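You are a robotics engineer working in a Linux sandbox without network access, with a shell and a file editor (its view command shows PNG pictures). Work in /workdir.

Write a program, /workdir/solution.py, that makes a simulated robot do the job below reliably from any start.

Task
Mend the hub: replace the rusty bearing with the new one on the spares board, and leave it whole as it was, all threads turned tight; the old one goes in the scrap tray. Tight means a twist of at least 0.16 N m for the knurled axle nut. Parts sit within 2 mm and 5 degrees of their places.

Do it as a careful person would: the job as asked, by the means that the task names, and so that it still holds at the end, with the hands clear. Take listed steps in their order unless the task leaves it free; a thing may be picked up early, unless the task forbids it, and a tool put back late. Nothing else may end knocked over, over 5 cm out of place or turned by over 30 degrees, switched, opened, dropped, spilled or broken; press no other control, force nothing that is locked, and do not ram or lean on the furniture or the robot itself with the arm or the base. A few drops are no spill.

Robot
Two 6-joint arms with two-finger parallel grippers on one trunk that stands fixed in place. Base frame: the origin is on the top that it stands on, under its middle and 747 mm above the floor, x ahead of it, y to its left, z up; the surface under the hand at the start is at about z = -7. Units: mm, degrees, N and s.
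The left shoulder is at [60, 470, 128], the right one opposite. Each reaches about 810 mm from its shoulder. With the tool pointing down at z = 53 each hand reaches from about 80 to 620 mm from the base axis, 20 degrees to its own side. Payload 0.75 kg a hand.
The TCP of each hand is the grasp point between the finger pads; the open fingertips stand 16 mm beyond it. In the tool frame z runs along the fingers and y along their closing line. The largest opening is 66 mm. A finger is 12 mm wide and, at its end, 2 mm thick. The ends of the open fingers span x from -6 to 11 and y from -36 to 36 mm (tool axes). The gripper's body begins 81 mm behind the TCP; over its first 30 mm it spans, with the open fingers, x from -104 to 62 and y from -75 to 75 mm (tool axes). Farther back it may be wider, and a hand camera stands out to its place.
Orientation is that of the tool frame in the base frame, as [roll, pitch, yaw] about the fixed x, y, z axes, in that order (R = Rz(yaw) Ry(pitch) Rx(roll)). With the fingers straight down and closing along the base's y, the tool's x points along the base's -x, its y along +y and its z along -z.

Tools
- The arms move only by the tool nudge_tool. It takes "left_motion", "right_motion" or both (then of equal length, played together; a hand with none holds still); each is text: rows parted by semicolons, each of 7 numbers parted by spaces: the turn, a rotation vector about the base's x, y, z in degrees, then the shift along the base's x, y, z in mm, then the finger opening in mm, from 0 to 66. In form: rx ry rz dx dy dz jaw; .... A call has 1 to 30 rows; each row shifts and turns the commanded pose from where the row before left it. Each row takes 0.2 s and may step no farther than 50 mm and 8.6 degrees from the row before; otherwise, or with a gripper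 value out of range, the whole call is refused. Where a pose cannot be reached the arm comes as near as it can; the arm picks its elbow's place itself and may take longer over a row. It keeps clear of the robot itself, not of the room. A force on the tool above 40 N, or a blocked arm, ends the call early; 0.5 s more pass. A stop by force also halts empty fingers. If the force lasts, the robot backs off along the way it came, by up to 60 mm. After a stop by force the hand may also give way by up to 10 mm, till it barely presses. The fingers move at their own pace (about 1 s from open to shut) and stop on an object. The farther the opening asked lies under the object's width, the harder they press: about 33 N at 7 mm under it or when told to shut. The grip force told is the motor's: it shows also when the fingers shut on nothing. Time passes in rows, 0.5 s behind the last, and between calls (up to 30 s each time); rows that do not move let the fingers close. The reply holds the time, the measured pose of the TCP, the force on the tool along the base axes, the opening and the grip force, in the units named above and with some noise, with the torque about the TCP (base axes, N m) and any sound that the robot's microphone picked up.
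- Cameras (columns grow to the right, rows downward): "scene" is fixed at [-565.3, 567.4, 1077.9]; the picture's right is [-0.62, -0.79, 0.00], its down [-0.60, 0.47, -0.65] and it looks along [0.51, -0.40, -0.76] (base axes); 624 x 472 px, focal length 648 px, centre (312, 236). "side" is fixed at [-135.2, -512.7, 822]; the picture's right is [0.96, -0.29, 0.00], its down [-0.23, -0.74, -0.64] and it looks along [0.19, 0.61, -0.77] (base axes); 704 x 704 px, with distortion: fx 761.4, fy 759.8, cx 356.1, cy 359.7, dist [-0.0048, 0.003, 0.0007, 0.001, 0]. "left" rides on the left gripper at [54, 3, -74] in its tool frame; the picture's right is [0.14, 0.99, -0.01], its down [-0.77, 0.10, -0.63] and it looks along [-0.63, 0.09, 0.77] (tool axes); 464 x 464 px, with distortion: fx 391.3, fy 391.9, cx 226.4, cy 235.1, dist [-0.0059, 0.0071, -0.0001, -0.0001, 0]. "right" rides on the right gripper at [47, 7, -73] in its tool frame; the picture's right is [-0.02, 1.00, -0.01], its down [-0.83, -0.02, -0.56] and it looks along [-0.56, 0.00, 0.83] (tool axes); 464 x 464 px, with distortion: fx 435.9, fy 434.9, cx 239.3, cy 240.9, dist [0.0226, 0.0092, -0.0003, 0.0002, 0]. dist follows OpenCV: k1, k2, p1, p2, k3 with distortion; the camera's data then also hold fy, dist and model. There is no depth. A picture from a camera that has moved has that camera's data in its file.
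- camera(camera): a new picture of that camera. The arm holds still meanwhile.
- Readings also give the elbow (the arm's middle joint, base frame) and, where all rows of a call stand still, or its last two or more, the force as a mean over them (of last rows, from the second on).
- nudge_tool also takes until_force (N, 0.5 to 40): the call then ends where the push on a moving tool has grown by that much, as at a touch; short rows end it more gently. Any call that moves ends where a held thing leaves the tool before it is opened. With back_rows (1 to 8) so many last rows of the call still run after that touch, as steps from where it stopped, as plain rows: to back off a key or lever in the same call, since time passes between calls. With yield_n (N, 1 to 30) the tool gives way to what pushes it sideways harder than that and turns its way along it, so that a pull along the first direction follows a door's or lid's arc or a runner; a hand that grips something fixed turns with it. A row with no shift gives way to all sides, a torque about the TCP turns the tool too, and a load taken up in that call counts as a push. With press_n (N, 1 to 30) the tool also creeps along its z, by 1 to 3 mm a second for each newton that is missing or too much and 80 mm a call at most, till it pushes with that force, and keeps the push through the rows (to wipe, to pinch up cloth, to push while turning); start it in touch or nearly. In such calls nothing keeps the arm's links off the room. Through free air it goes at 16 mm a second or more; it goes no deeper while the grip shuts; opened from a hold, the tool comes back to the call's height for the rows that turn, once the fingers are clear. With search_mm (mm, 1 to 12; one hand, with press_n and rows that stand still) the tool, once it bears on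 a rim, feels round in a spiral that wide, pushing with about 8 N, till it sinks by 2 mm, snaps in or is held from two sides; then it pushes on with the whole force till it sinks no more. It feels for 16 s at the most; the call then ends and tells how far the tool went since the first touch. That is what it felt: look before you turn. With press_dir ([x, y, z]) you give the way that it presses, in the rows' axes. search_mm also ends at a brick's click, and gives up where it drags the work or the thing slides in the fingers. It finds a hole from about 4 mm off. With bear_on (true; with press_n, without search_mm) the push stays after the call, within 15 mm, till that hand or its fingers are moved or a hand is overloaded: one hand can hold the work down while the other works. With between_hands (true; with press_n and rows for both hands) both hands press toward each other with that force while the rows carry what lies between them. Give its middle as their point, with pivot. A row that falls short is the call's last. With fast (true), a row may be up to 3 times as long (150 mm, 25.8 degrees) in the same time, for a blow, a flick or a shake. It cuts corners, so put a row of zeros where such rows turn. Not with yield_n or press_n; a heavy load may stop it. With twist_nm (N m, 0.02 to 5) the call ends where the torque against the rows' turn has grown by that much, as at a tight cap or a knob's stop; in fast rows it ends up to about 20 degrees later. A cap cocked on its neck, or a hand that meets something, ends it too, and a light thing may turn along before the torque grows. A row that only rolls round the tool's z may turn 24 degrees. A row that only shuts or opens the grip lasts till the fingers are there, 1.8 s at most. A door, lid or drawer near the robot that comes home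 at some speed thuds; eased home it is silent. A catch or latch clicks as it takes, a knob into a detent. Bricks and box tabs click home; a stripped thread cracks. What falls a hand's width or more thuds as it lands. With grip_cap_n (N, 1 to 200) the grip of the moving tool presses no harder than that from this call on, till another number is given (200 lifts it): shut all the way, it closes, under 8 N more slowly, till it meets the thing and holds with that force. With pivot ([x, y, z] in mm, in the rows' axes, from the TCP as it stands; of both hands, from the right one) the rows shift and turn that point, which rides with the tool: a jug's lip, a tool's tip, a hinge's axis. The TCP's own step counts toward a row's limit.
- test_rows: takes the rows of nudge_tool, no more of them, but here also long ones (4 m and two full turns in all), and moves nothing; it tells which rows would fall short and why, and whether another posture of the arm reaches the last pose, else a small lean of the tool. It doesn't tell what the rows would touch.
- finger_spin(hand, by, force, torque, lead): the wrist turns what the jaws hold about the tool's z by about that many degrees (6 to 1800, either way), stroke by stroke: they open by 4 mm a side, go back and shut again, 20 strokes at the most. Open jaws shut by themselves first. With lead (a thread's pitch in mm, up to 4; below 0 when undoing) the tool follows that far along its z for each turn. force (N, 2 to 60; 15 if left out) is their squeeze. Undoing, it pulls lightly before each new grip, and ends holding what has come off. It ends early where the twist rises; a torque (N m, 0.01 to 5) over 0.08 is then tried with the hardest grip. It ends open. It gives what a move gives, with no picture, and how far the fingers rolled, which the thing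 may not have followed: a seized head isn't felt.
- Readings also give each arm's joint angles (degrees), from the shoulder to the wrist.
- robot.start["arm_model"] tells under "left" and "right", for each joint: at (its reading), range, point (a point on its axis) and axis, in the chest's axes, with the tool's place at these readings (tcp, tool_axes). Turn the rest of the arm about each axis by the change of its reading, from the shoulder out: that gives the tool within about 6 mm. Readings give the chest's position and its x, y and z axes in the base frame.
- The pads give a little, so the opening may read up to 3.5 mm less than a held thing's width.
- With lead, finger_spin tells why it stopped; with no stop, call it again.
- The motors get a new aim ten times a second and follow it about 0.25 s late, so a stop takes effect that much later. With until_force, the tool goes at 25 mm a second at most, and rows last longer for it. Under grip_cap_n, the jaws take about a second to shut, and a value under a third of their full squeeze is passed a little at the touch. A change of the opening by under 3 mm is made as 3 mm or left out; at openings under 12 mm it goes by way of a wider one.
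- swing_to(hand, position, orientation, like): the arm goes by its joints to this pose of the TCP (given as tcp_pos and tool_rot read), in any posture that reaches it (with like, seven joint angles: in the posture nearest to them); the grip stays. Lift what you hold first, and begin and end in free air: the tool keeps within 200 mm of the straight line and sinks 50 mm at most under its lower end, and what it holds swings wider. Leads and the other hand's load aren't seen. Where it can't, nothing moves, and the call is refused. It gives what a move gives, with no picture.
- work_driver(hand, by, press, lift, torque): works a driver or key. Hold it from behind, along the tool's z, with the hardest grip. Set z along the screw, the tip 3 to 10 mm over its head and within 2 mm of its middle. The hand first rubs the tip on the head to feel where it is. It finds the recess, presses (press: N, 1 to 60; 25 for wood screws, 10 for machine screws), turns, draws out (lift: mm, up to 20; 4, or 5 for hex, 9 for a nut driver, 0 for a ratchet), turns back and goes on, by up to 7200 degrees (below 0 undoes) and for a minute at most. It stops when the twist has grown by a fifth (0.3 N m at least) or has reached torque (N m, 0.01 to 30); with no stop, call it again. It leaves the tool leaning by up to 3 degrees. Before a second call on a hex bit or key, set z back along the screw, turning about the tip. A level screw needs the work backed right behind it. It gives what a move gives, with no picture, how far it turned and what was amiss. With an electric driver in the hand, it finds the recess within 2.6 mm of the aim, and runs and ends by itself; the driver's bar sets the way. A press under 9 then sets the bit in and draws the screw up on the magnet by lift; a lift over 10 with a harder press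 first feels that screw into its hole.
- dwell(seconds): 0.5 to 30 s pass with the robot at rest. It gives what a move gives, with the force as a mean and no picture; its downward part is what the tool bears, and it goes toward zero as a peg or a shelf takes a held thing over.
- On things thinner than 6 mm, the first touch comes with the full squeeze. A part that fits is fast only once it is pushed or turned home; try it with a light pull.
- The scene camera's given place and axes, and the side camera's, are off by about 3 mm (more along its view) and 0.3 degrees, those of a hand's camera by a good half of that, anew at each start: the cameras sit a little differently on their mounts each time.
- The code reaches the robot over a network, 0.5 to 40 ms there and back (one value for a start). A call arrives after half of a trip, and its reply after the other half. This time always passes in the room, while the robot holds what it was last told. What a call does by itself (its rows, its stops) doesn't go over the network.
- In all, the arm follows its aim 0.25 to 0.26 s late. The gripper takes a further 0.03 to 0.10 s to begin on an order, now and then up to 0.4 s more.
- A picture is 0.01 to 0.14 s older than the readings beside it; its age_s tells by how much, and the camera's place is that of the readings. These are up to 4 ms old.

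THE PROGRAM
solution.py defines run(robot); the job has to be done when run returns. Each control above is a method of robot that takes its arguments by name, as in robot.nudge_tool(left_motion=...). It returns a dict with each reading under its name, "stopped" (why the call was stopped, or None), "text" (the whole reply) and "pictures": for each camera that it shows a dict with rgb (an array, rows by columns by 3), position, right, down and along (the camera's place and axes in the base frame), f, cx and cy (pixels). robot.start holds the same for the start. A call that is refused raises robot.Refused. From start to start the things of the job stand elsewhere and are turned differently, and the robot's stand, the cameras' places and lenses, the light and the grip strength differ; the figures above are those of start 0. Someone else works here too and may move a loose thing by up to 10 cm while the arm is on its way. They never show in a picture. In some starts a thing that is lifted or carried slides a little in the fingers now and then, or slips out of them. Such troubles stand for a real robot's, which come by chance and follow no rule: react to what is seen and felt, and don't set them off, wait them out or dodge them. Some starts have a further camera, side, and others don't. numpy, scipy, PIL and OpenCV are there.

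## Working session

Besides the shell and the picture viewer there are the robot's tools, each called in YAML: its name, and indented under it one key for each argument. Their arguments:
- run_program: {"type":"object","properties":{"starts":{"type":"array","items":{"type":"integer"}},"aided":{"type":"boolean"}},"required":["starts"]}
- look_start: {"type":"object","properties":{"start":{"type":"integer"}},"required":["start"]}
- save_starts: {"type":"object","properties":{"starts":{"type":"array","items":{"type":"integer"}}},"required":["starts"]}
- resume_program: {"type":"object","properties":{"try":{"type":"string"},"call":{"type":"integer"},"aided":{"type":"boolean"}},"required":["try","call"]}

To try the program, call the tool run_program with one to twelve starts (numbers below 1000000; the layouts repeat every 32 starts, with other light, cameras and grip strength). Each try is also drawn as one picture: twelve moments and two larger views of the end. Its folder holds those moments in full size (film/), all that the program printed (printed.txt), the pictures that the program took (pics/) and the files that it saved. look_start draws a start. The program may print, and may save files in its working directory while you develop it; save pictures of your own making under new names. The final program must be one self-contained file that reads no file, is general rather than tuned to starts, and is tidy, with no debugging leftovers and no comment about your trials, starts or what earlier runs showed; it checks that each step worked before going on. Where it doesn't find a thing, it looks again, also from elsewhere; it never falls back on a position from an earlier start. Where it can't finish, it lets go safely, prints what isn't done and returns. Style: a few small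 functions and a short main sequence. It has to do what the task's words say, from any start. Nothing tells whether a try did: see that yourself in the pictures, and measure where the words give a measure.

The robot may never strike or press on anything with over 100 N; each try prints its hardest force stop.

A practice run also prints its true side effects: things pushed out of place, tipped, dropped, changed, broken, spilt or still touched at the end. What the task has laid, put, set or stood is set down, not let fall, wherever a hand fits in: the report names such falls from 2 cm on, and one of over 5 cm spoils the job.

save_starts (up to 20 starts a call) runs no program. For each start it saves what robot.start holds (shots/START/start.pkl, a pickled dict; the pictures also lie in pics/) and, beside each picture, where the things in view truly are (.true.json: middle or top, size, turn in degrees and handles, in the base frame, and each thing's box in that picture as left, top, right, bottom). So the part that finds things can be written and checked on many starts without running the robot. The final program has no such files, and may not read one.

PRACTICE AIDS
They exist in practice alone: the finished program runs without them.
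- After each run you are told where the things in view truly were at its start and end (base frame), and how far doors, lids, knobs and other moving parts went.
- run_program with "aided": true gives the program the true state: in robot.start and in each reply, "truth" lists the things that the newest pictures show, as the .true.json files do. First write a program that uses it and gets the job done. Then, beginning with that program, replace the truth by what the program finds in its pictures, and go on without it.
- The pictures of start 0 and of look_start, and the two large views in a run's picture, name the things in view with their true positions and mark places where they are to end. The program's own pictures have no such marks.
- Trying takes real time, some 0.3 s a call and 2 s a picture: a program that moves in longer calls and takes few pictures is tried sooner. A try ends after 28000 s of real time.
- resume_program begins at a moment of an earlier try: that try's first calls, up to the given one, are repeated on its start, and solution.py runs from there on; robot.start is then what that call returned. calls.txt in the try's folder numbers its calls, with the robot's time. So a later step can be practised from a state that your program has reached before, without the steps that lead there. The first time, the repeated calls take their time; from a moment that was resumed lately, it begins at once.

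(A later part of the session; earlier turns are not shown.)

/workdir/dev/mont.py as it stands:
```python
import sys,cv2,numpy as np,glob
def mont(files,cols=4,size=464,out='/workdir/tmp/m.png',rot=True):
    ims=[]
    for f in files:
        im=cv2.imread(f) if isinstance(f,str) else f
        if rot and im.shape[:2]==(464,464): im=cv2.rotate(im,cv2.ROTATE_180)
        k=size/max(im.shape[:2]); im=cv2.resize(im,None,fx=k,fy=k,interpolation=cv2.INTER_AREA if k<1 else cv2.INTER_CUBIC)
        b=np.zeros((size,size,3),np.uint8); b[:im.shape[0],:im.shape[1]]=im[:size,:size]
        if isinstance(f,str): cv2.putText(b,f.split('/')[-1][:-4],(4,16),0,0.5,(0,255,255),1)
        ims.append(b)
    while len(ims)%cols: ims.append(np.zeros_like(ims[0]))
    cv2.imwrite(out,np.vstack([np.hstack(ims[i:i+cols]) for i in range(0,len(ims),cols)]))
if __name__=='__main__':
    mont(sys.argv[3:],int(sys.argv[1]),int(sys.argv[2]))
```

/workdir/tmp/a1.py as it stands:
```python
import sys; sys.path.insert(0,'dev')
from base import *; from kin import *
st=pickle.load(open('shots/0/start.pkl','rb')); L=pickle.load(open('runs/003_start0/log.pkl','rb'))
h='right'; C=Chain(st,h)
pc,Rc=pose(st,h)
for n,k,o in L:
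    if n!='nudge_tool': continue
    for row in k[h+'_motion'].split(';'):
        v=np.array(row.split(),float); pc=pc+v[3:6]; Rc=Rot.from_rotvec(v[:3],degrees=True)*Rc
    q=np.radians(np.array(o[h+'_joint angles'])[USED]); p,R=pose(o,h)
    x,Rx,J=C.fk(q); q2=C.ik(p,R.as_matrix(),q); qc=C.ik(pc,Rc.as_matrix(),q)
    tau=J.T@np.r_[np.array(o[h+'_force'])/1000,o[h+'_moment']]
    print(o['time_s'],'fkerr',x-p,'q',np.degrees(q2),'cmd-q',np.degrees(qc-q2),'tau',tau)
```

```bash
cd /workdir; d=$(ls -d runs/* | tail -1); echo $d; python3 dev/mont.py 4 464 $(ls $d/pics/*right.png | head -17 | tail -16); sed 's/ g 6.*//' $d/printed.txt
```

```text
runs/004_start0
v t 3.9 [110.1, -126.3, 231.4] [179.6, 20.0, -99.9] F [1.6, 11.6, 4.5] M [-0.26, 0.19, -0.05]
v t 5.7 [107.9, -144.2, 157.8] [-179.9, 40.0, -99.8] F [2.6, 9.4, 2.0] M [-0.24, 0.14, -0.09]
v t 6.7 [103.9, -141.5, 132.9] [179.9, 51.8, -99.3] F [-1.6, 0.7, 4.5] M [-0.2, 0.04, -0.15]
v t 7.5 [107.9, -138.9, 129.3] [-179.8, 52.0, -99.2] F [-2.5, -1.9, 2.2] M [-0.2, 0.0, -0.18]
v t 8.3 [110.3, -137.0, 127.8] [179.4, 52.2, -100.2] F [-0.1, -0.1, 0.6] M [-0.19, 0.01, -0.17]
v t 9.0 [109.8, -135.9, 126.4] [179.3, 52.2, -100.0] F [-1.0, -5.7, 0.7] M [-0.23, 0.05, -0.2]
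v t 11.1 [118.5, -72.2, 154.9] [-179.9, 29.9, -99.6] F [-1.5, -9.2, -3.3] M [0.21, -0.17, 0.04]
v t 12.9 [124.5, -45.8, 206.9] [-180.0, 0.1, -100.1] F [-2.0, -13.1, -5.0] M [0.23, -0.16, -0.01]
yaw80 t 14.3 [126.7, -15.8, 184.7] [-180.0, -0.3, -100.1] F [-2.5, -13.6, -4.2] M [-0.25, -0.1, 0.02]
yaw40 t 16.2 [123.4, -12.3, 185.6] [-179.4, 0.2, -139.9] F [-1.2, -14.9, -6.0] M [0.29, 0.08, 0.04]
yaw0 t 18.4 [123.9, -11.8, 185.6] [-179.8, 0.7, -180.0] F [0.4, 2.5, 2.8] M [-0.07, 0.1, -0.01]
yaw-40 t 20.6 [123.6, -13.5, 181.5] [-179.8, 1.0, 140.1] F [2.1, 10.8, 3.2] M [-0.07, 0.08, 0.04]
yaw-70 t 22.3 [123.8, -13.4, 181.1] [179.6, 1.0, 109.9] F [1.6, 14.2, 1.5] M [0.07, -0.1, 0.0]
yaw0 t 25.1 [122.5, -16.0, 182.3] [-178.8, -1.8, 179.8] F [0.8, 7.6, -1.3] M [-0.15, -0.09, -0.04]
z280 t 26.9 [126.5, -13.3, 289.4] [179.2, -0.1, -180.0] F [-2.7, -18.6, -12.2] M [0.28, 0.06, 0.09]
z240 t 28.2 [123.8, -11.3, 231.2] [-179.2, -0.1, -180.0] F [3.2, 20.9, 6.7] M [-0.25, 0.18, 0.06]
z200 t 29.6 [123.5, -15.8, 200.3] [179.9, 0.1, 179.9] F [3.3, 19.3, 5.2] M [-0.27, -0.09, -0.01]
z175 t 30.9 [123.7, -14.7, 178.3] [179.4, 0.2, 179.9] F [1.8, 13.2, 4.7] M [-0.29, -0.06, 0.03]
z200 t 32.1 [122.9, -16.2, 202.4] [180.0, 0.1, -179.7] F [-1.4, -11.5, -5.9] M [0.26, -0.18, -0.01]
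z240 t 33.5 [123.8, -13.6, 242.2] [179.7, -0.3, -179.9] F [-2.3, -15.5, -7.6] M [0.15, 0.06, 0.02]
d[20, 0, 0] t 34.2 [144.4, -13.5, 242.5] [179.6, -0.3, 179.9] F [-3.4, -16.4, -8.3] M [0.14, 0.07, -0.01]
   zero t 35.0 [144.4, -13.5, 242.5] [179.6, -0.3, 180.0] F [-2.9, -14.3, -6.2] M [0.05, 0.05, -0.04]
   zero t 35.7 [144.4, -13.5, 242.5] [179.6, -0.3, 180.0] F [-2.3, -14.1, -5.6] M [0.06, 0.07, -0.01]
   dwell t 38.2 [144.4, -13.5, 242.5] [179.6, -0.3, 180.0] F [-2.4, -13.5, -6.4] M [0.05, 0.04, -0.02]
d[-20, 0, 0] t 39.1 [124.2, -10.9, 241.6] [179.7, -0.3, -179.6] F [1.5, 10.0, 5.9] M [-0.23, 0.16, 0.06]
   zero t 39.8 [124.2, -11.3, 240.9] [179.8, -0.3, -179.7] F [1.5, 10.0, 6.4] M [-0.27, 0.15, 0.02]
   zero t 40.5 [124.2, -11.3, 240.9] [179.8, -0.3, -179.7] F [1.7, 10.6, 6.2] M [-0.23, 0.14, 0.02]
   dwell t 43.0 [124.2, -11.3, 240.9] [179.8, -0.3, -179.7] F [1.5, 11.1, 6.4] M [-0.21, 0.17, 0.04]
d[-20, 0, 0] t 43.8 [104.3, -10.4, 238.1] [-179.8, -0.3, -179.6] F [1.4, 15.4, 7.7] M [-0.27, 0.09, 0.05]
   zero t 44.5 [104.3, -10.4, 238.0] [-179.7, -0.3, -179.7] F [1.3, 15.1, 6.9] M [-0.23, 0.14, 0.04]
   zero t 45.3 [104.3, -10.4, 238.0] [-179.7, -0.3, -179.7] F [1.1, 16.0, 7.3] M [-0.3, 0.13, 0.04]
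   dwell t 47.8 [104.3, -10.5, 238.0] [-179.7, -0.3, -179.7] F [0.9, 15.8, 6.5] M [-0.26, 0.16, 0.03]
d[20, 0, 0] t 48.6 [124.5, -12.1, 238.0] [-179.8, -0.3, 179.9] F [-1.2, -8.4, -5.3] M [0.13, 0.11, -0.03]
   zero t 49.3 [124.5, -12.1, 238.0] [-179.8, -0.3, 179.9] F [0.2, -1.3, -2.8] M [0.05, 0.07, 0.0]
   zero t 50.0 [124.5, -12.1, 238.0] [-179.8, -0.3, 179.9] F [-0.4, -1.9, -2.6] M [0.04, 0.06, -0.02]
   dwell t 52.5 [124.5, -12.1, 238.0] [-179.8, -0.3, 179.9] F [0.0, -2.3, -2.3] M [0.02, 0.07, 0.0]
d[0, 20, 0] t 53.3 [126.0, 5.5, 241.1] [179.7, -0.3, 180.0] F [-1.7, -17.9, -8.5] M [0.23, 0.07, -0.01]
   zero t 54.0 [126.1, 6.7, 241.8] [179.7, -0.3, -179.9] F [-1.9, -18.9, -10.1] M [0.27, 0.03, 0.04]
   zero t 54.8 [126.1, 6.7, 241.8] [179.6, -0.3, -179.9] F [-1.5, -18.5, -8.8] M [0.28, 0.02, 0.03]
   dwell t 57.3 [126.1, 6.7, 241.8] [179.6, -0.3, -179.9] F [-2.8, -18.3, -9.0] M [0.21, -0.02, 0.0]
d[0, -20, 0] t 58.1 [124.3, -8.9, 234.2] [-179.4, -0.4, -180.0] F [3.4, 20.2, 7.6] M [-0.22, 0.14, 0.02]
   zero t 58.8 [124.3, -9.3, 233.1] [-179.3, -0.4, -180.0] F [2.9, 22.7, 7.4] M [-0.24, 0.1, 0.01]
   zero t 59.5 [124.3, -9.3, 233.1] [-179.3, -0.4, -180.0] F [2.6, 20.5, 7.6] M [-0.26, 0.1, 0.01]
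   dwell t 62.0 [124.3, -9.3, 233.1] [-179.3, -0.4, -180.0] F [3.2, 21.6, 7.0] M [-0.24, 0.09, -0.01]
d[0, -20, 0] t 62.8 [124.7, -28.9, 235.3] [-179.4, -0.4, -179.9] F [3.1, 18.9, 6.4] M [-0.24, 0.12, 0.02]
   zero t 63.6 [124.7, -29.9, 235.0] [-179.4, -0.4, -179.9] F [2.8, 19.4, 6.4] M [-0.23, 0.11, 0.02]
   zero t 64.3 [124.7, -29.9, 234.9] [-179.4, -0.4, -179.9] F [2.7, 18.7, 6.0] M [-0.26, 0.11, 0.02]
   dwell t 66.8 [124.7, -29.9, 234.9] [-179.4, -0.4, -179.9] F [2.8, 19.2, 7.0] M [-0.25, 0.1, -0.01]
d[0, 20, 0] t 67.6 [125.6, -14.7, 241.1] [179.7, -0.3, -179.9] F [-2.0, -15.1, -8.1] M [0.22, 0.01, 0.05]
   zero t 68.3 [125.6, -13.9, 241.5] [179.7, -0.3, -179.9] F [-2.1, -17.2, -8.7] M [0.25, 0.03, 0.06]
   zero t 69.0 [125.6, -13.9, 241.5] [179.7, -0.3, -179.9] F [-2.3, -16.8, -7.5] M [0.28, -0.02, 0.01]
   dwell t 71.6 [125.6, -13.9, 241.5] [179.7, -0.3, -179.9] F [-1.8, -16.8, -8.5] M [0.29, 0.02, 0.02]
d[0, 0, -20] t 72.3 [126.2, -11.9, 221.2] [179.8, -0.3, -179.9] F [1.1, 8.9, 5.4] M [-0.2, 0.12, 0.0]
   zero t 73.1 [126.2, -11.9, 220.8] [179.8, -0.3, -179.9] F [2.1, 10.1, 5.1] M [-0.26, 0.08, 0.01]
   zero t 73.8 [126.2, -11.9, 220.8] [179.8, -0.3, -179.9] F [1.1, 9.7, 5.1] M [-0.25, 0.1, 0.03]
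   dwell t 76.3 [126.2, -11.9, 220.8] [179.8, -0.3, -179.9] F [1.1, 10.4, 5.3] M [-0.25, 0.15, -0.01]
d[0, 0, -20] t 77.1 [126.1, -12.1, 197.2] [-179.7, -0.4, -180.0] F [2.6, 14.5, 4.5] M [-0.2, 0.09, 0.0]
   zero t 77.8 [126.0, -12.2, 196.2] [-179.7, -0.4, -180.0] F [3.1, 15.1, 4.2] M [-0.24, 0.1, 0.01]
   zero t 78.6 [126.0, -12.2, 196.2] [-179.7, -0.4, -180.0] F [2.0, 15.6, 5.1] M [-0.26, 0.13, 0.04]
   dwell t 81.1 [126.0, -12.2, 196.2] [-179.7, -0.4, -180.0] F [2.5, 15.5, 4.2] M [-0.26, 0.1, 0.03]
d[0, 0, 20] t 81.8 [125.6, -13.2, 214.8] [-179.6, -0.4, -179.9] F [-0.2, -6.3, -6.7] M [0.24, 0.03, 0.02]
   zero t 82.6 [125.5, -13.3, 215.3] [-179.6, -0.4, -179.9] F [0.1, -6.0, -7.0] M [0.3, 0.02, 0.01]
   zero t 83.3 [125.5, -13.3, 215.3] [-179.6, -0.4, -179.9] F [-0.4, -6.3, -6.1] M [0.32, 0.05, 0.02]
   dwell t 85.8 [125.5, -13.3, 215.3] [-179.6, -0.4, -179.9] F [0.5, -6.6, -6.4] M [0.25, 0.04, 0.04]
d[0, 0, 20] t 86.6 [125.4, -14.2, 240.0] [179.8, -0.3, -179.9] F [-1.6, -13.4, -6.4] M [0.24, 0.01, 0.03]
   zero t 87.3 [125.3, -14.0, 242.1] [179.7, -0.3, -179.9] F [-2.1, -17.1, -7.4] M [0.27, 0.03, 0.01]
   zero t 88.1 [125.3, -14.0, 242.1] [179.7, -0.3, -179.9] F [-1.7, -16.8, -8.6] M [0.28, 0.04, 0.03]
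   dwell t 90.6 [125.3, -14.0, 242.1] [179.7, -0.3, -179.9] F [-2.2, -15.8, -8.2] M [0.28, 0.04, 0.05]
```

View /workdir/tmp/m.png

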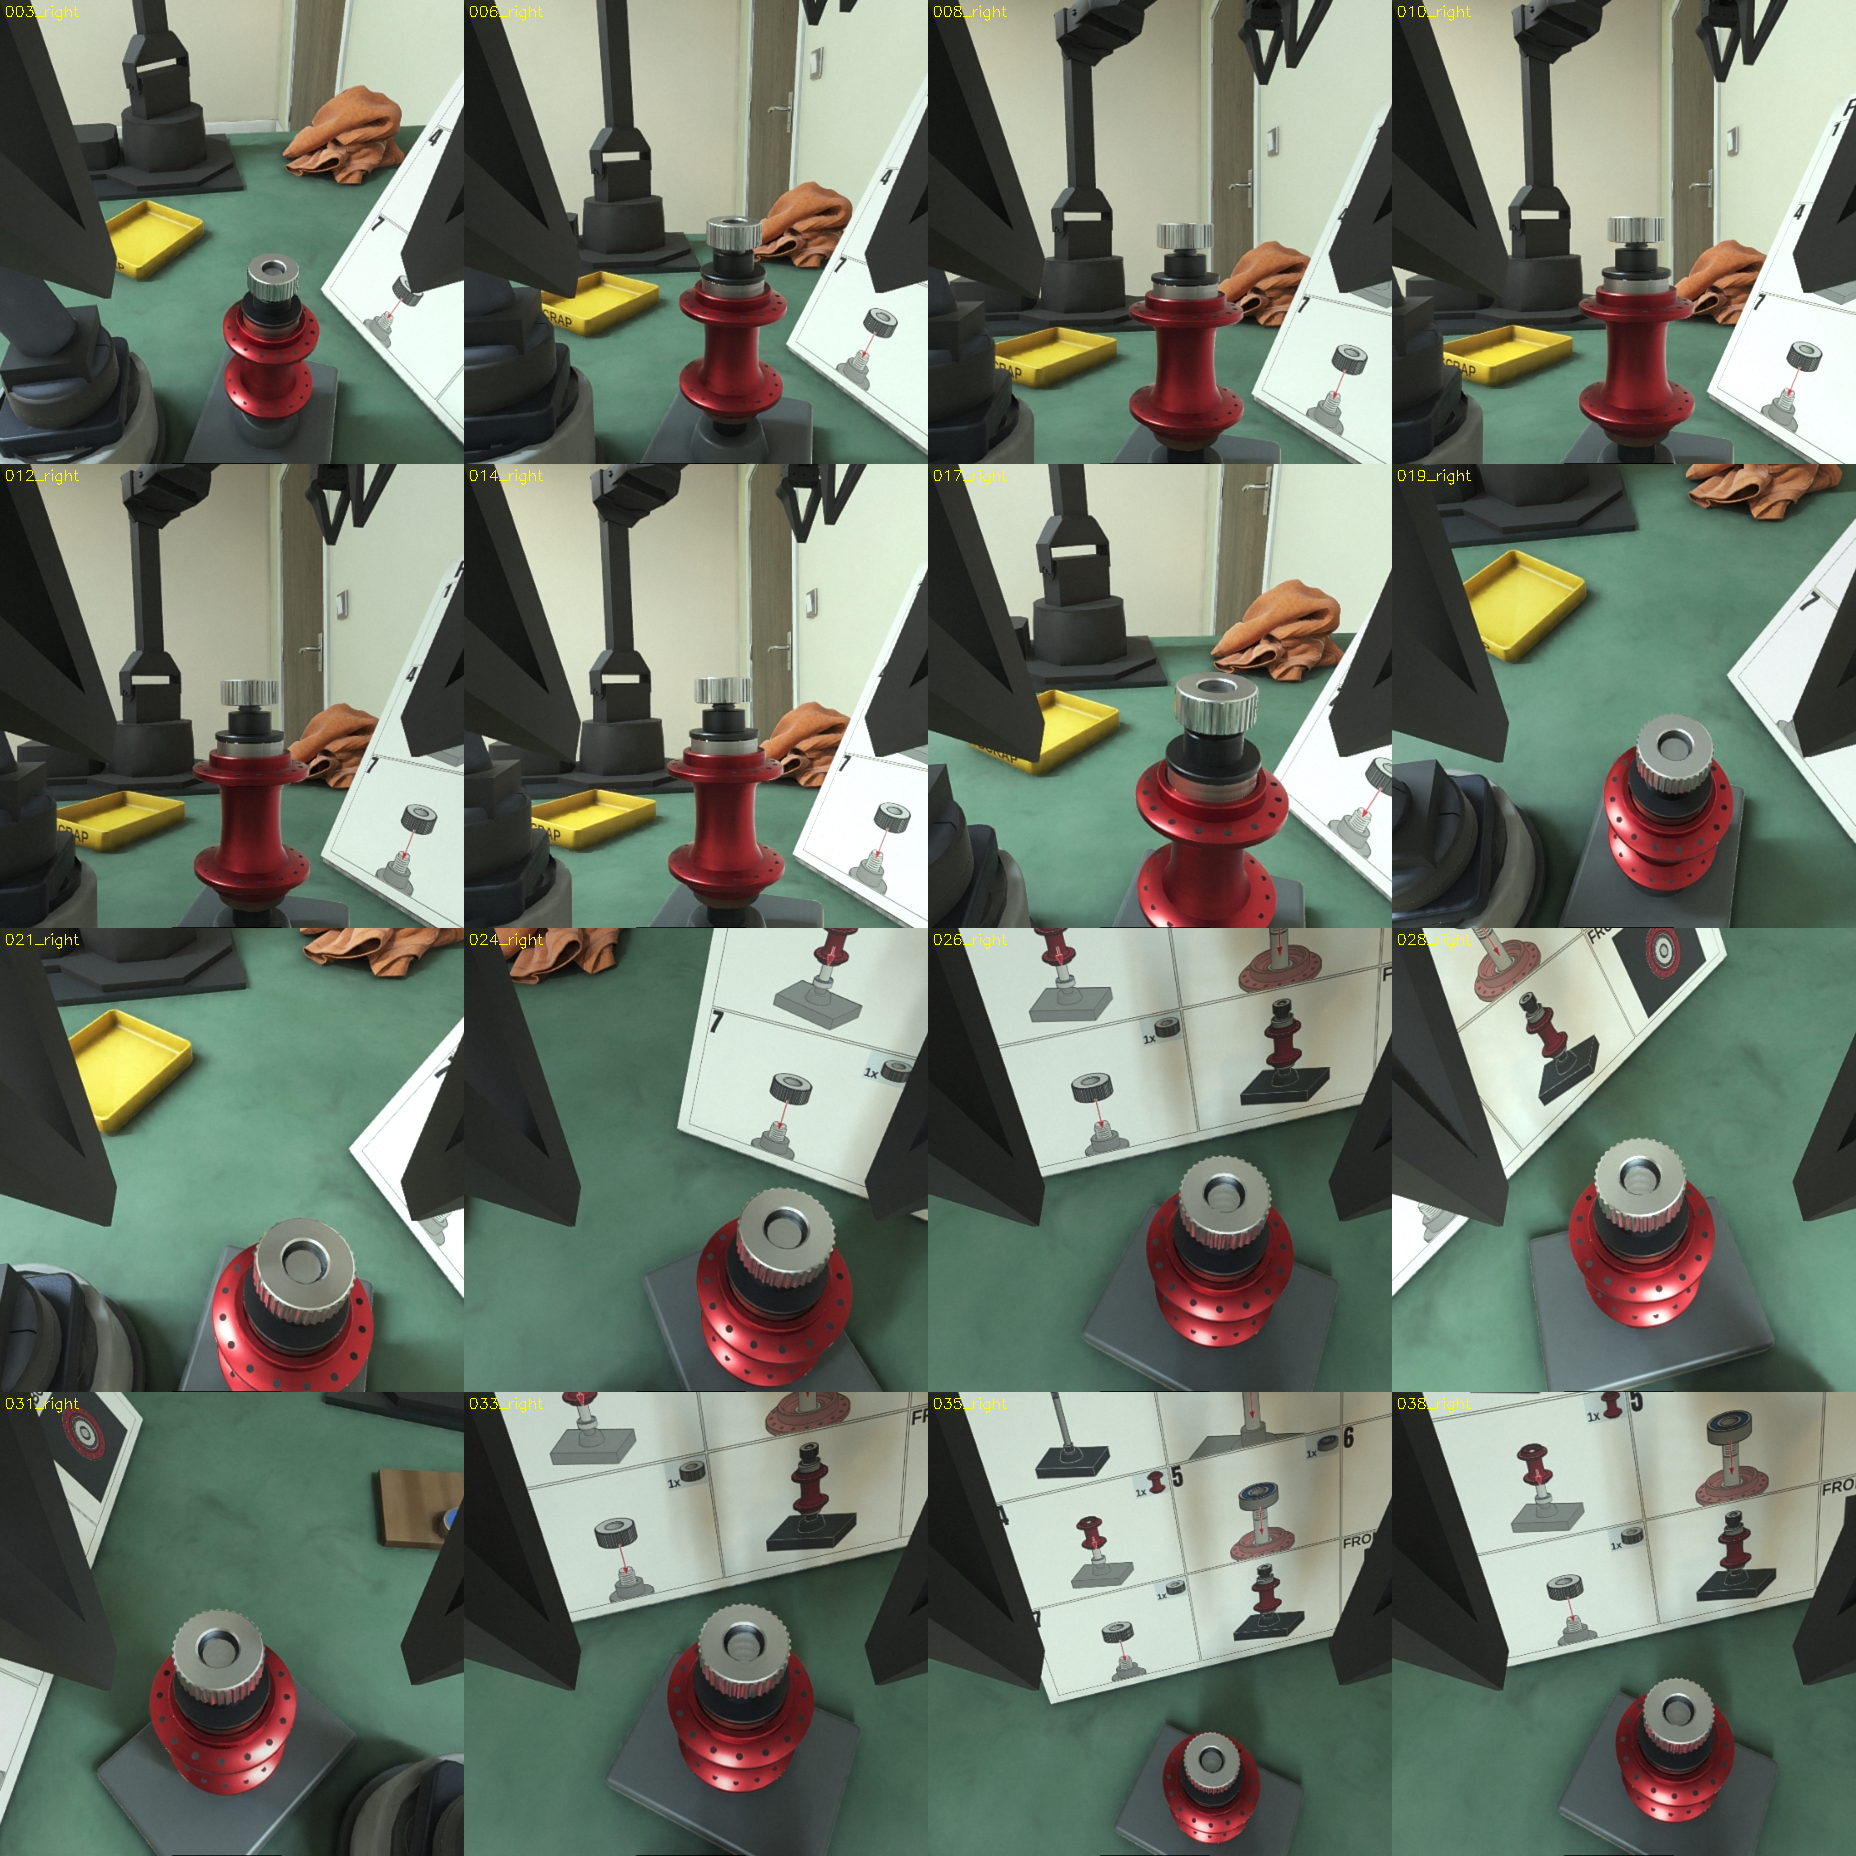

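```bash
cd /workdir && python3 -c "
import cv2,numpy as np
a=cv2.rotate(cv2.imread('runs/004_start0/pics/014_right.png'),cv2.ROTATE_180)[200:464,180:340]
b=cv2.rotate(cv2.imread('runs/004_start0/pics/017_right.png'),cv2.ROTATE_180)[200:464,200:370]
cv2.imwrite('tmp/m.png',cv2.resize(np.hstack([a,b]),None,fx=5,fy=5,interpolation=cv2.INTER_CUBIC))
"; sed -i 's/003_start0/004_start0/' tmp/a1.py; python3 tmp/a1.py | sed 's/fkerr.*\] q/q/' | tail -42; python3 -c "
import pickle
L=pickle.load(open('runs/004_start0/log.pkl','rb'))
print(L[5][2]['text'])"
```

```text
26.9 q [ 81.59  25.25  42.18   0.28 111.79  81.66] cmd-q [  8.35  33.58 -34.26 -27.65   0.79   0.41] tau [ 0.09  2.31  4.74  0.11  3.52 -0.09]
28.2 q [ 82.06  22.53  58.16   0.03 100.12  82.02] cmd-q [  8.27  33.02 -34.44 -27.37   2.08   5.14] tau [-0.08 -0.66 -4.89  0.09 -3.93 -0.06]
29.6 q [82.05 19.98 68.04 -0.04 91.87 82.11] cmd-q [  8.38  50.41 -68.69 -29.85  17.6   -0.27] tau [-0.29 -0.71 -5.01 -0.25 -3.66  0.01]
30.9 q [82.06 19.85 72.44 -0.07 87.09 82.12] cmd-q [  8.31  50.61 -68.8  -29.59  18.72   1.76] tau [ 0.05 -1.21 -3.96 -0.1  -2.39 -0.03]
32.1 q [82.12 19.97 67.66 -0.06 92.37 81.78] cmd-q [  8.14  50.9  -68.71 -29.37  17.49  -0.4 ] tau [-0.1   1.56  3.66 -0.18  2.03  0.01]
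33.5 q [ 81.87  21.51  57.62   0.39 100.62  81.8 ] cmd-q [  8.2   33.98 -34.39 -27.31   1.83   5.06] tau [ 0.08  1.57  4.34  0.1   2.99 -0.02]
34.2 q [ 79.34  22.32  56.28   0.42 101.06  79.48] cmd-q [  8.97  33.81 -34.36 -27.42   0.99   5.35] tau [0.16 1.81 4.68 0.15 3.23 0.01]
35.0 q [ 79.34  22.32  56.28   0.42 101.06  79.38] cmd-q [  8.97  33.81 -34.36 -27.42   0.99   5.45] tau [0.08 1.17 3.84 0.09 2.88 0.04]
35.7 q [ 79.34  22.32  56.28   0.42 101.06  79.38] cmd-q [  8.97  33.81 -34.36 -27.42   0.99   5.45] tau [-0.15  0.92  3.61  0.01  2.81  0.01]
39.1 q [ 81.86  22.18  56.68   0.39 100.89  81.5 ] cmd-q [  8.2   33.76 -34.36 -27.36   1.92   5.05] tau [ 0.01 -1.34 -2.93  0.13 -1.77 -0.06]
39.8 q [ 81.86  22.13  56.9    0.38 100.82  81.59] cmd-q [  8.2   33.76 -34.47 -27.34   1.95   4.99] tau [-0.03 -1.54 -3.04  0.1  -1.73 -0.02]
40.5 q [ 81.86  22.13  56.9    0.38 100.82  81.59] cmd-q [  8.2   33.76 -34.47 -27.34   1.95   4.99] tau [-0.08 -1.41 -3.11  0.08 -1.9  -0.02]
43.8 q [ 84.35  21.97  57.69   0.33 100.57  83.96] cmd-q [  7.46  33.52 -34.47 -27.15   2.81   4.51] tau [ 0.09 -1.57 -4.24  0.1  -2.81 -0.05]
44.5 q [ 84.35  22.05  57.58   0.32 100.7   84.07] cmd-q [  7.45  33.44 -34.36 -27.14   2.68   4.41] tau [ 0.11 -1.27 -3.99  0.17 -2.78 -0.04]
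45.3 q [ 84.35  22.05  57.58   0.32 100.7   84.07] cmd-q [  7.45  33.44 -34.36 -27.14   2.68   4.41] tau [ 0.25 -1.29 -4.17  0.21 -2.89 -0.04]
48.6 q [ 81.84  22.15  57.43   0.32 100.66  81.95] cmd-q [  8.22  33.45 -34.41 -27.23   1.9    4.86] tau [-0.02  1.41  2.68  0.11  1.58  0.03]
49.3 q [ 81.84  22.15  57.43   0.32 100.66  81.95] cmd-q [  8.22  33.45 -34.41 -27.23   1.89   4.85] tau [-0.18  1.12  0.97 -0.    0.21 -0.  ]
50.0 q [ 81.84  22.15  57.43   0.32 100.66  81.95] cmd-q [  8.22  33.45 -34.41 -27.23   1.89   4.85] tau [0.04 0.96 1.02 0.08 0.35 0.02]
53.3 q [ 81.93  26.66  49.57   0.39 103.52  81.98] cmd-q [  7.96  32.77 -34.55 -26.17   2.19   2.39] tau [-0.37  1.82  4.56 -0.07  3.38  0.01]
54.0 q [ 81.94  27.07  48.76   0.39 103.92  81.89] cmd-q [  7.95  32.6  -34.24 -26.2    1.98   2.3 ] tau [-0.29  2.44  5.09 -0.08  3.54 -0.04]
54.8 q [ 81.93  26.97  48.93   0.41 103.75  81.89] cmd-q [  7.95  32.75 -34.51 -26.22   2.18   2.26] tau [-0.47  1.85  4.63 -0.15  3.44 -0.03]
58.1 q [ 81.9   23.15  56.6    0.36 100.91  81.92] cmd-q [  8.15  32.8  -34.27 -27.29   1.94   4.65] tau [-0.25 -1.13 -4.99  0.01 -3.84 -0.02]
58.8 q [ 81.9   23.08  56.91   0.35 100.76  81.92] cmd-q [  8.15  32.77 -34.39 -27.26   2.02   4.72] tau [ 0.13 -0.79 -5.29  0.13 -4.3  -0.01]
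59.5 q [ 81.9   23.08  56.91   0.35 100.76  81.92] cmd-q [  8.15  32.77 -34.39 -27.26   2.02   4.72] tau [ 0.13 -1.09 -5.    0.13 -3.83 -0.01]
62.8 q [81.49 18.35 63.8   0.35 98.5  81.4 ] cmd-q [  8.68  51.03 -68.76 -30.81  15.97  -2.83] tau [-0.13 -0.54 -4.67  0.04 -3.56 -0.02]
63.6 q [81.47 18.11 64.22  0.35 98.33 81.38] cmd-q [  8.69  51.08 -68.78 -30.79  15.99  -2.68] tau [ 0.04 -0.52 -4.78  0.1  -3.65 -0.02]
64.3 q [81.47 18.11 64.24  0.35 98.3  81.38] cmd-q [  8.69  51.08 -68.8  -30.79  16.01  -2.68] tau [ 0.04 -0.38 -4.52  0.1  -3.48 -0.02]
67.6 q [ 81.62  21.25  58.24   0.39 100.26  81.55] cmd-q [  8.43  33.9  -34.32 -27.28   1.91   5.52] tau [-0.03  1.78  4.39 -0.    2.83 -0.05]
68.3 q [ 81.64  21.47  57.82   0.39 100.46  81.57] cmd-q [  8.42  33.88 -34.3  -27.3    1.86   5.38] tau [-0.1   1.8   4.83 -0.01  3.23 -0.06]
69.0 q [ 81.64  21.47  57.82   0.39 100.46  81.57] cmd-q [  8.42  33.88 -34.3  -27.3    1.86   5.38] tau [-0.04  1.25  4.38 -0.01  3.11 -0.01]
72.3 q [81.61 21.29 62.01  0.37 96.55 81.51] cmd-q [  8.49  33.76 -34.39 -27.42   2.61   7.33] tau [ 0.08 -1.45 -2.87  0.13 -1.58  0.  ]
73.1 q [81.61 21.28 62.1   0.37 96.46 81.51] cmd-q [  8.49  33.72 -34.38 -27.41   2.65   7.36] tau [-0.29 -1.14 -2.95 -0.08 -1.79 -0.01]
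73.8 q [81.61 21.28 62.1   0.37 96.46 81.51] cmd-q [  8.49  33.72 -34.38 -27.41   2.65   7.36] tau [ 0.16 -1.19 -2.87  0.13 -1.69 -0.03]
77.1 q [81.6  21.23 66.71  0.39 92.42 81.58] cmd-q [  8.52  50.32 -68.76 -29.57  17.79  -0.18] tau [-0.23 -0.85 -3.91 -0.03 -2.72 -0.  ]
77.8 q [81.62 21.2  66.95  0.39 92.21 81.59] cmd-q [  8.51  50.26 -68.81 -29.56  17.92  -0.13] tau [-0.41 -0.64 -3.92 -0.1  -2.82 -0.01]
78.6 q [81.62 21.2  66.95  0.39 92.21 81.59] cmd-q [  8.51  50.26 -68.81 -29.56  17.92  -0.13] tau [ 0.16 -1.01 -4.23  0.16 -2.86 -0.04]
81.8 q [81.65 21.31 63.22  0.38 95.93 81.55] cmd-q [  8.44  50.2  -68.77 -29.51  17.24  -1.94] tau [-0.3   2.31  2.83 -0.08  1.01 -0.02]
82.6 q [81.66 21.29 63.15  0.38 96.02 81.56] cmd-q [  8.43  50.26 -68.8  -29.52  17.19  -1.99] tau [-0.43  2.42  2.79 -0.14  0.88 -0.01]
83.3 q [81.66 21.29 63.15  0.38 96.02 81.56] cmd-q [  8.43  50.26 -68.8  -29.52  17.19  -1.99] tau [-0.21  1.95  2.57 -0.01  0.94 -0.02]
86.6 q [ 81.66  21.4   58.21   0.37 100.24  81.59] cmd-q [  8.39  33.75 -34.29 -27.25   1.94   5.49] tau [-0.11  1.21  3.63 -0.02  2.46 -0.03]
87.3 q [ 81.67  21.46  57.72   0.39 100.58  81.61] cmd-q [  8.39  33.93 -34.29 -27.31   1.79   5.31] tau [-0.15  1.18  4.4  -0.01  3.18 -0.01]
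88.1 q [ 81.67  21.46  57.72   0.39 100.58  81.61] cmd-q [  8.39  33.93 -34.29 -27.31   1.79   5.31] tau [-0.29  1.76  4.69 -0.07  3.11 -0.03]
time_s: 6.7
left_tcp_pos: [273.0, 225.9, 313.2]
left_tool_rot: [179.3, -0.5, 179.9]
left_force: [1.5, -1.6, 2.9]
left_moment: [0.0, 0.09, -0.04]
left_grip_width: 65.9
left_finger_force: 0.2
left_joint angles: [49.0, -4.0, 0.0, 78.3, -0.1, 106.7, 48.8]
left_elbow: [85.0, 441.0, 431.1]
right_tcp_pos: [103.9, -141.5, 132.9]
right_tool_rot: [179.9, 51.8, -99.3]
right_force: [-1.6, 0.7, 4.5]
right_moment: [-0.2, 0.04, -0.15]
right_grip_width: 65.9
right_finger_force: 0.1
right_joint angles: [83.8, -25.2, 0.0, 149.4, -30.4, 4.7, 32.2]
right_elbow: [51.9, -543.1, 425.0]
right hand out of reach, approached as far as the arm can: row 2 (row 2: the arm can't take that pose from this posture; short by 7.0 mm and 2.0 degrees)
right joints allow a turn about the tool's z of: [150.0, -220.0]
chest position: [-0.1, -0.0, 128.0]
chest axes: [[1.0, 0.0, 0.0], [0.0, 1.0, 0.0], [0.0, 0.0, 1.0]]
```

View /workdir/tmp/m.png

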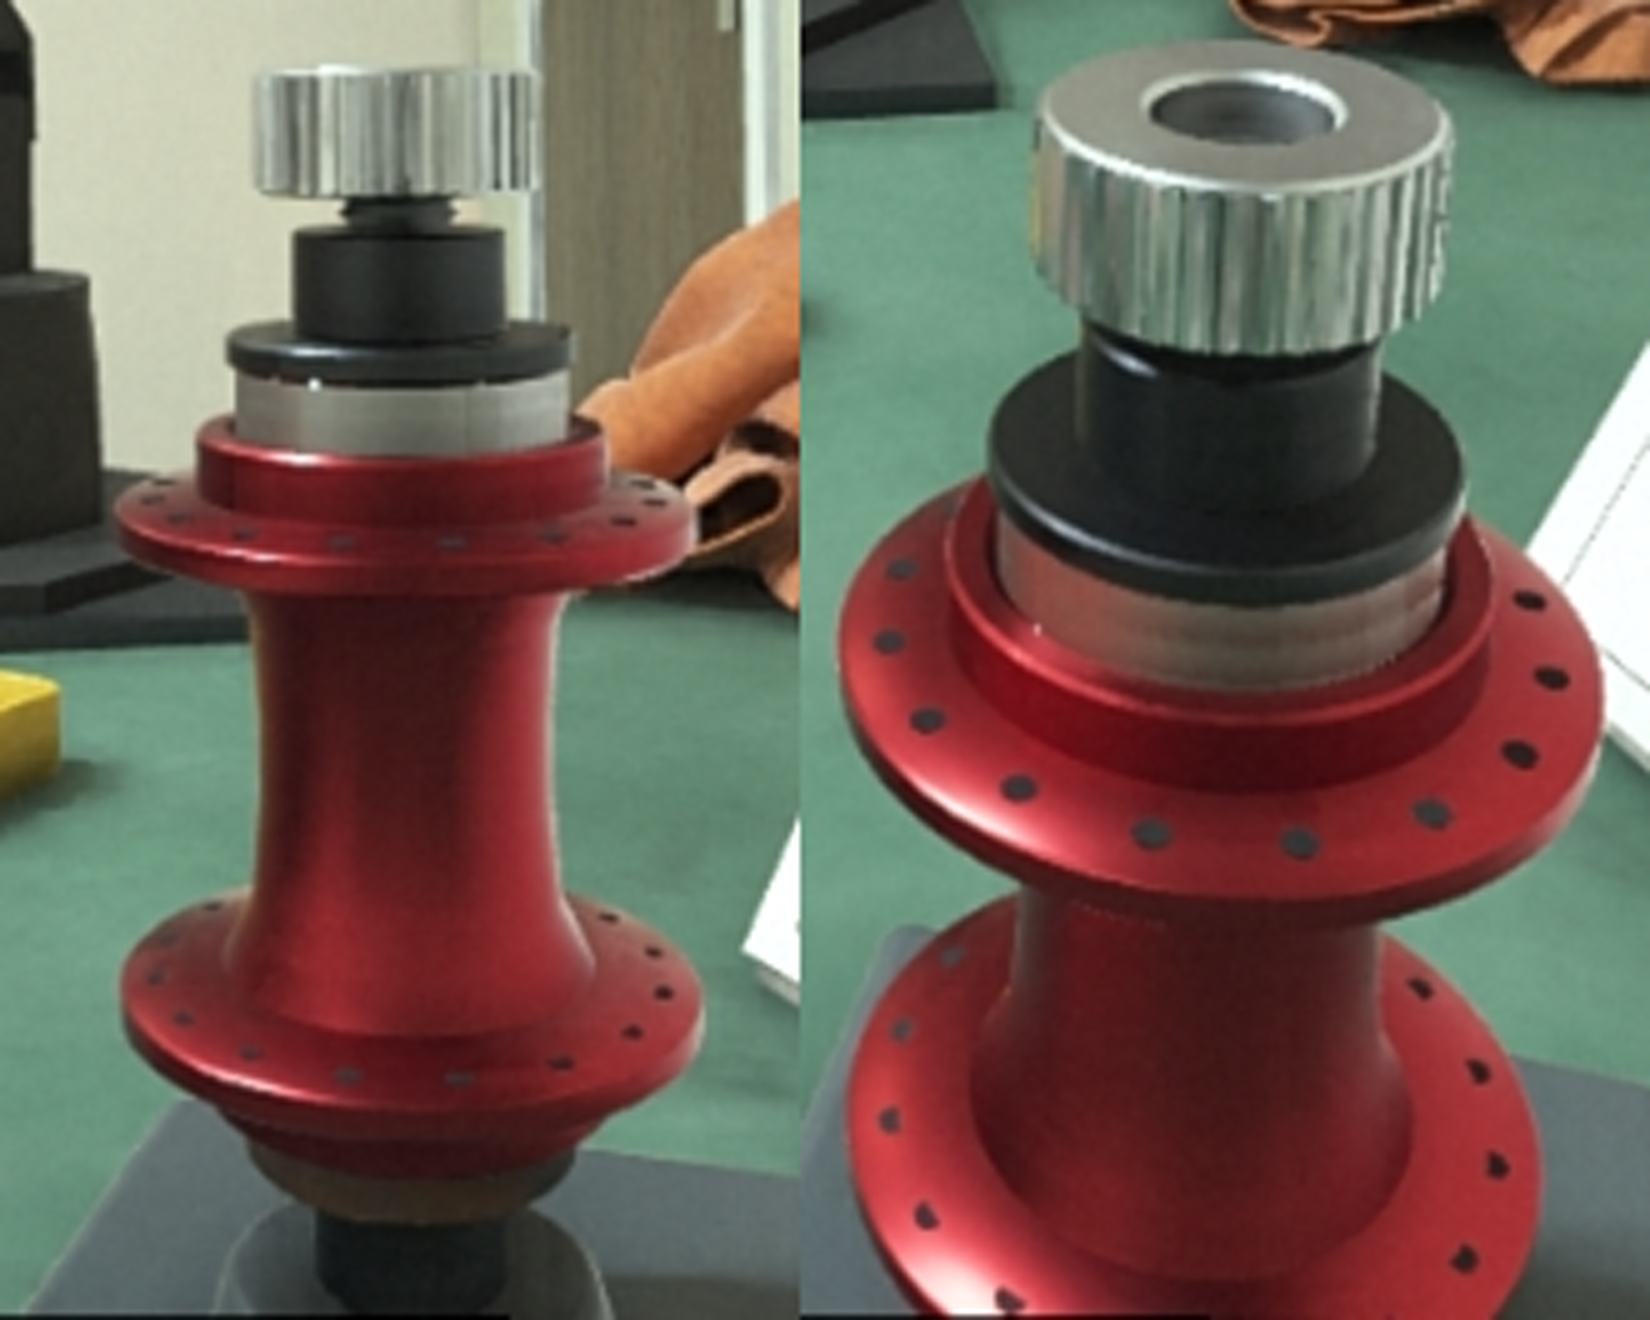

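```bash
cd /workdir && cat > dev/vis0.py <<'E'
import numpy as np, cv2, json, glob
from scipy.spatial.transform import Rotation as Rot
from scipy import ndimage as ndi
from scipy.optimize import least_squares
np.set_printoptions(precision=2, suppress=True, linewidth=200)
def load(f):
    d=json.load(open(f[:-4]+'.json')); d={k:(np.array(v) if isinstance(v,list) else v) for k,v in d.items()}
    d['rgb']=cv2.imread(f)[:,:,::-1].copy(); return d
def T_(R,p):
    T=np.eye(4); T[:3,:3]=R; T[:3,3]=p; return T
def camT(d): return T_(Rot.from_matrix(np.array([d['right'],d['down'],d['along']]).T).as_matrix(),d['position'])
def tr(T,P): return P@T[:3,:3].T+T[:3,3]
inv=np.linalg.inv
def proj(d,P):
    x,y=P[...,0]/P[...,2],P[...,1]/P[...,2]
    k1,k2,p1,p2,k3=d.get('dist',np.zeros(5)); r=x*x+y*y; g=1+r*(k1+r*(k2+r*k3))
    return np.stack([d['f']*(x*g+2*p1*x*y+p2*(r+2*x*x))+d['cx'],d.get('fy',d['f'])*(y*g+p1*(r+2*y*y)+2*p2*x*y)+d['cy']],-1)
def outline(cyls,rings,eye,step=1.0):
    """cyls: (r,z0,z1,flags) ; returns points,tangents,ids in the model frame"""
    P=[];Tn=[];I=[]
    def ring(r,z,i):
        a=np.linspace(0,2*np.pi,int(2*np.pi*r/step),endpoint=False)
        P.append(np.c_[r*np.cos(a),r*np.sin(a),0*a+z]);Tn.append(np.c_[-np.sin(a),np.cos(a),0*a]);I.append(np.full(len(a),i))
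    for i,(r,z) in enumerate(rings): ring(r,z,i)
    az=np.arctan2(eye[1],eye[0]); D=np.hypot(*eye[:2])
    for i,(r,z0,z1,side) in enumerate(cyls):
        if side and D>r:
            for sg in(-1,1):
                a=az+sg*np.arccos(r/D); z=np.arange(z0+step/2,z1,step)
                P.append(np.c_[r*np.cos(a)+0*z,r*np.sin(a)+0*z,z]);Tn.append(np.c_[0*z,0*z,0*z+sg]);I.append(np.full(len(z),100+i))
    P=np.vstack(P);Tn=np.vstack(Tn);I=np.concatenate(I)
    ok=visible(P,cyls,eye)
    return P[ok],Tn[ok],I[ok]
def visible(P,cyls,eye):
    ok=np.ones(len(P),bool); d=eye-P
    for r,z0,z1,_ in cyls:
        ta=(z0+.02-P[:,2])/d[:,2];tb=(z1-.02-P[:,2])/d[:,2]
        lo=np.maximum(np.minimum(ta,tb),0);hi=np.minimum(np.maximum(ta,tb),1)
        t=np.clip(-(P[:,:2]*d[:,:2]).sum(1)/(d[:,:2]**2).sum(1),lo,hi)
        ok&=~((hi>lo)&(np.hypot(*(P[:,:2]+t[:,None]*d[:,:2]).T)<r-.01))
    return ok
def prep(d):
    if 'img' not in d: d['img']=cv2.GaussianBlur(np.sqrt(d['rgb'].astype(np.float32)+10)*20,(0,0),0.7)
    return d['img']
def find_edges(d,u,n,reach):
    s=np.arange(-reach-1,reach+1.01,0.5,dtype=np.float32)
    X=(u[:,None,:]+s[None,:,None]*n[:,None,:]).astype(np.float32)
    v=cv2.remap(prep(d),X[...,0],X[...,1],cv2.INTER_CUBIC,borderMode=cv2.BORDER_REPLICATE)
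    g=np.linalg.norm(v[:,2:]-v[:,:-2],axis=2); s=s[1:-1]
    pk=(g[:,1:-1]>=g[:,2:])&(g[:,1:-1]>g[:,:-2])
    sc=pk*np.sqrt(g[:,1:-1])*np.exp(-0.5*(s[1:-1]/(0.7*reach))**2)
    k=sc.argmax(1)+1; i=np.arange(len(u)); a,b,c=g[i,k-1],g[i,k],g[i,k+1]
    off=s[k]+0.25*(a-c)/np.minimum(a-2*b+c,-1e-6)
    w=np.clip((b-4)/12,0,1)*(sc.max(1)>0)
    return np.where(w>0,off,0),w
def draw(d,pts,cols,scale=3,box=None,rot=True):
    im=cv2.resize(d['rgb'][:,:,::-1],None,fx=scale,fy=scale,interpolation=cv2.INTER_CUBIC)
    for u,c in zip(pts,cols):
        for x,y in u: cv2.circle(im,(int(round((x+.5)*scale-.5)),int(round((y+.5)*scale-.5))),1,c,-1)
    if box is not None:
        cx,cy,h=[int(v*scale) for v in box]; im=cv2.copyMakeBorder(im,h,h,h,h,0)[max(cy,0):max(cy,0)+2*h,max(cx,0):max(cx,0)+2*h]
    return cv2.rotate(im,cv2.ROTATE_180) if rot else im
def step6(T,x): return T@T_(Rot.from_rotvec(x[:3]).as_matrix(),x[3:6])
E
cat > tmp/a2.py <<'E'
import sys; sys.path.insert(0,'dev')
from vis0 import *; from mont import mont
import pickle
# dots in every picture
def dots(d):
    im=d['rgb'].astype(np.float32); red=(im[...,0]-im[...,1])/(im[...,0]+im[...,1]+20)
    m=red>0.2
    R=cv2.GaussianBlur(im[...,0],(0,0),0.6)
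    bg=cv2.morphologyEx(R,cv2.MORPH_CLOSE,cv2.getStructuringElement(cv2.MORPH_ELLIPSE,(13,13)))
    dk=(bg-R)/(bg+10)
    lab,n=ndi.label(dk>0.2); out=[]
    for i,sl in enumerate(ndi.find_objects(lab)):
        a=(lab[sl]==i+1).sum()
        if a<5 or a>90 or max(sl[0].stop-sl[0].start,sl[1].stop-sl[1].start)>11: continue
        M=lab==i+1; ringm=ndi.binary_dilation(M,iterations=3)&~ndi.binary_dilation(M)
        if m[ringm].mean()<0.9: continue
        w=np.clip(dk/dk[M].max()-0.15,0,0.6)*ndi.binary_dilation(M); out.append(ndi.center_of_mass(w)[::-1])
    return np.array(out).reshape(-1,2)
fs=sorted(glob.glob('runs/004_start0/pics/*right.png'))[1:]+sorted(glob.glob('runs/003_start0/pics/*right.png'))[1:]
ims=[];D={}
for f in fs:
    d=load(f); u=dots(d); D[f]=u
    ims.append(draw(d,[u],[(0,255,0)],2,(*u.mean(0),116)))
pickle.dump(D,open('tmp/dots.pkl','wb'))
mont(ims[6:22],rot=False)
E
python3 tmp/a2.py
```

```text
(no output)
```

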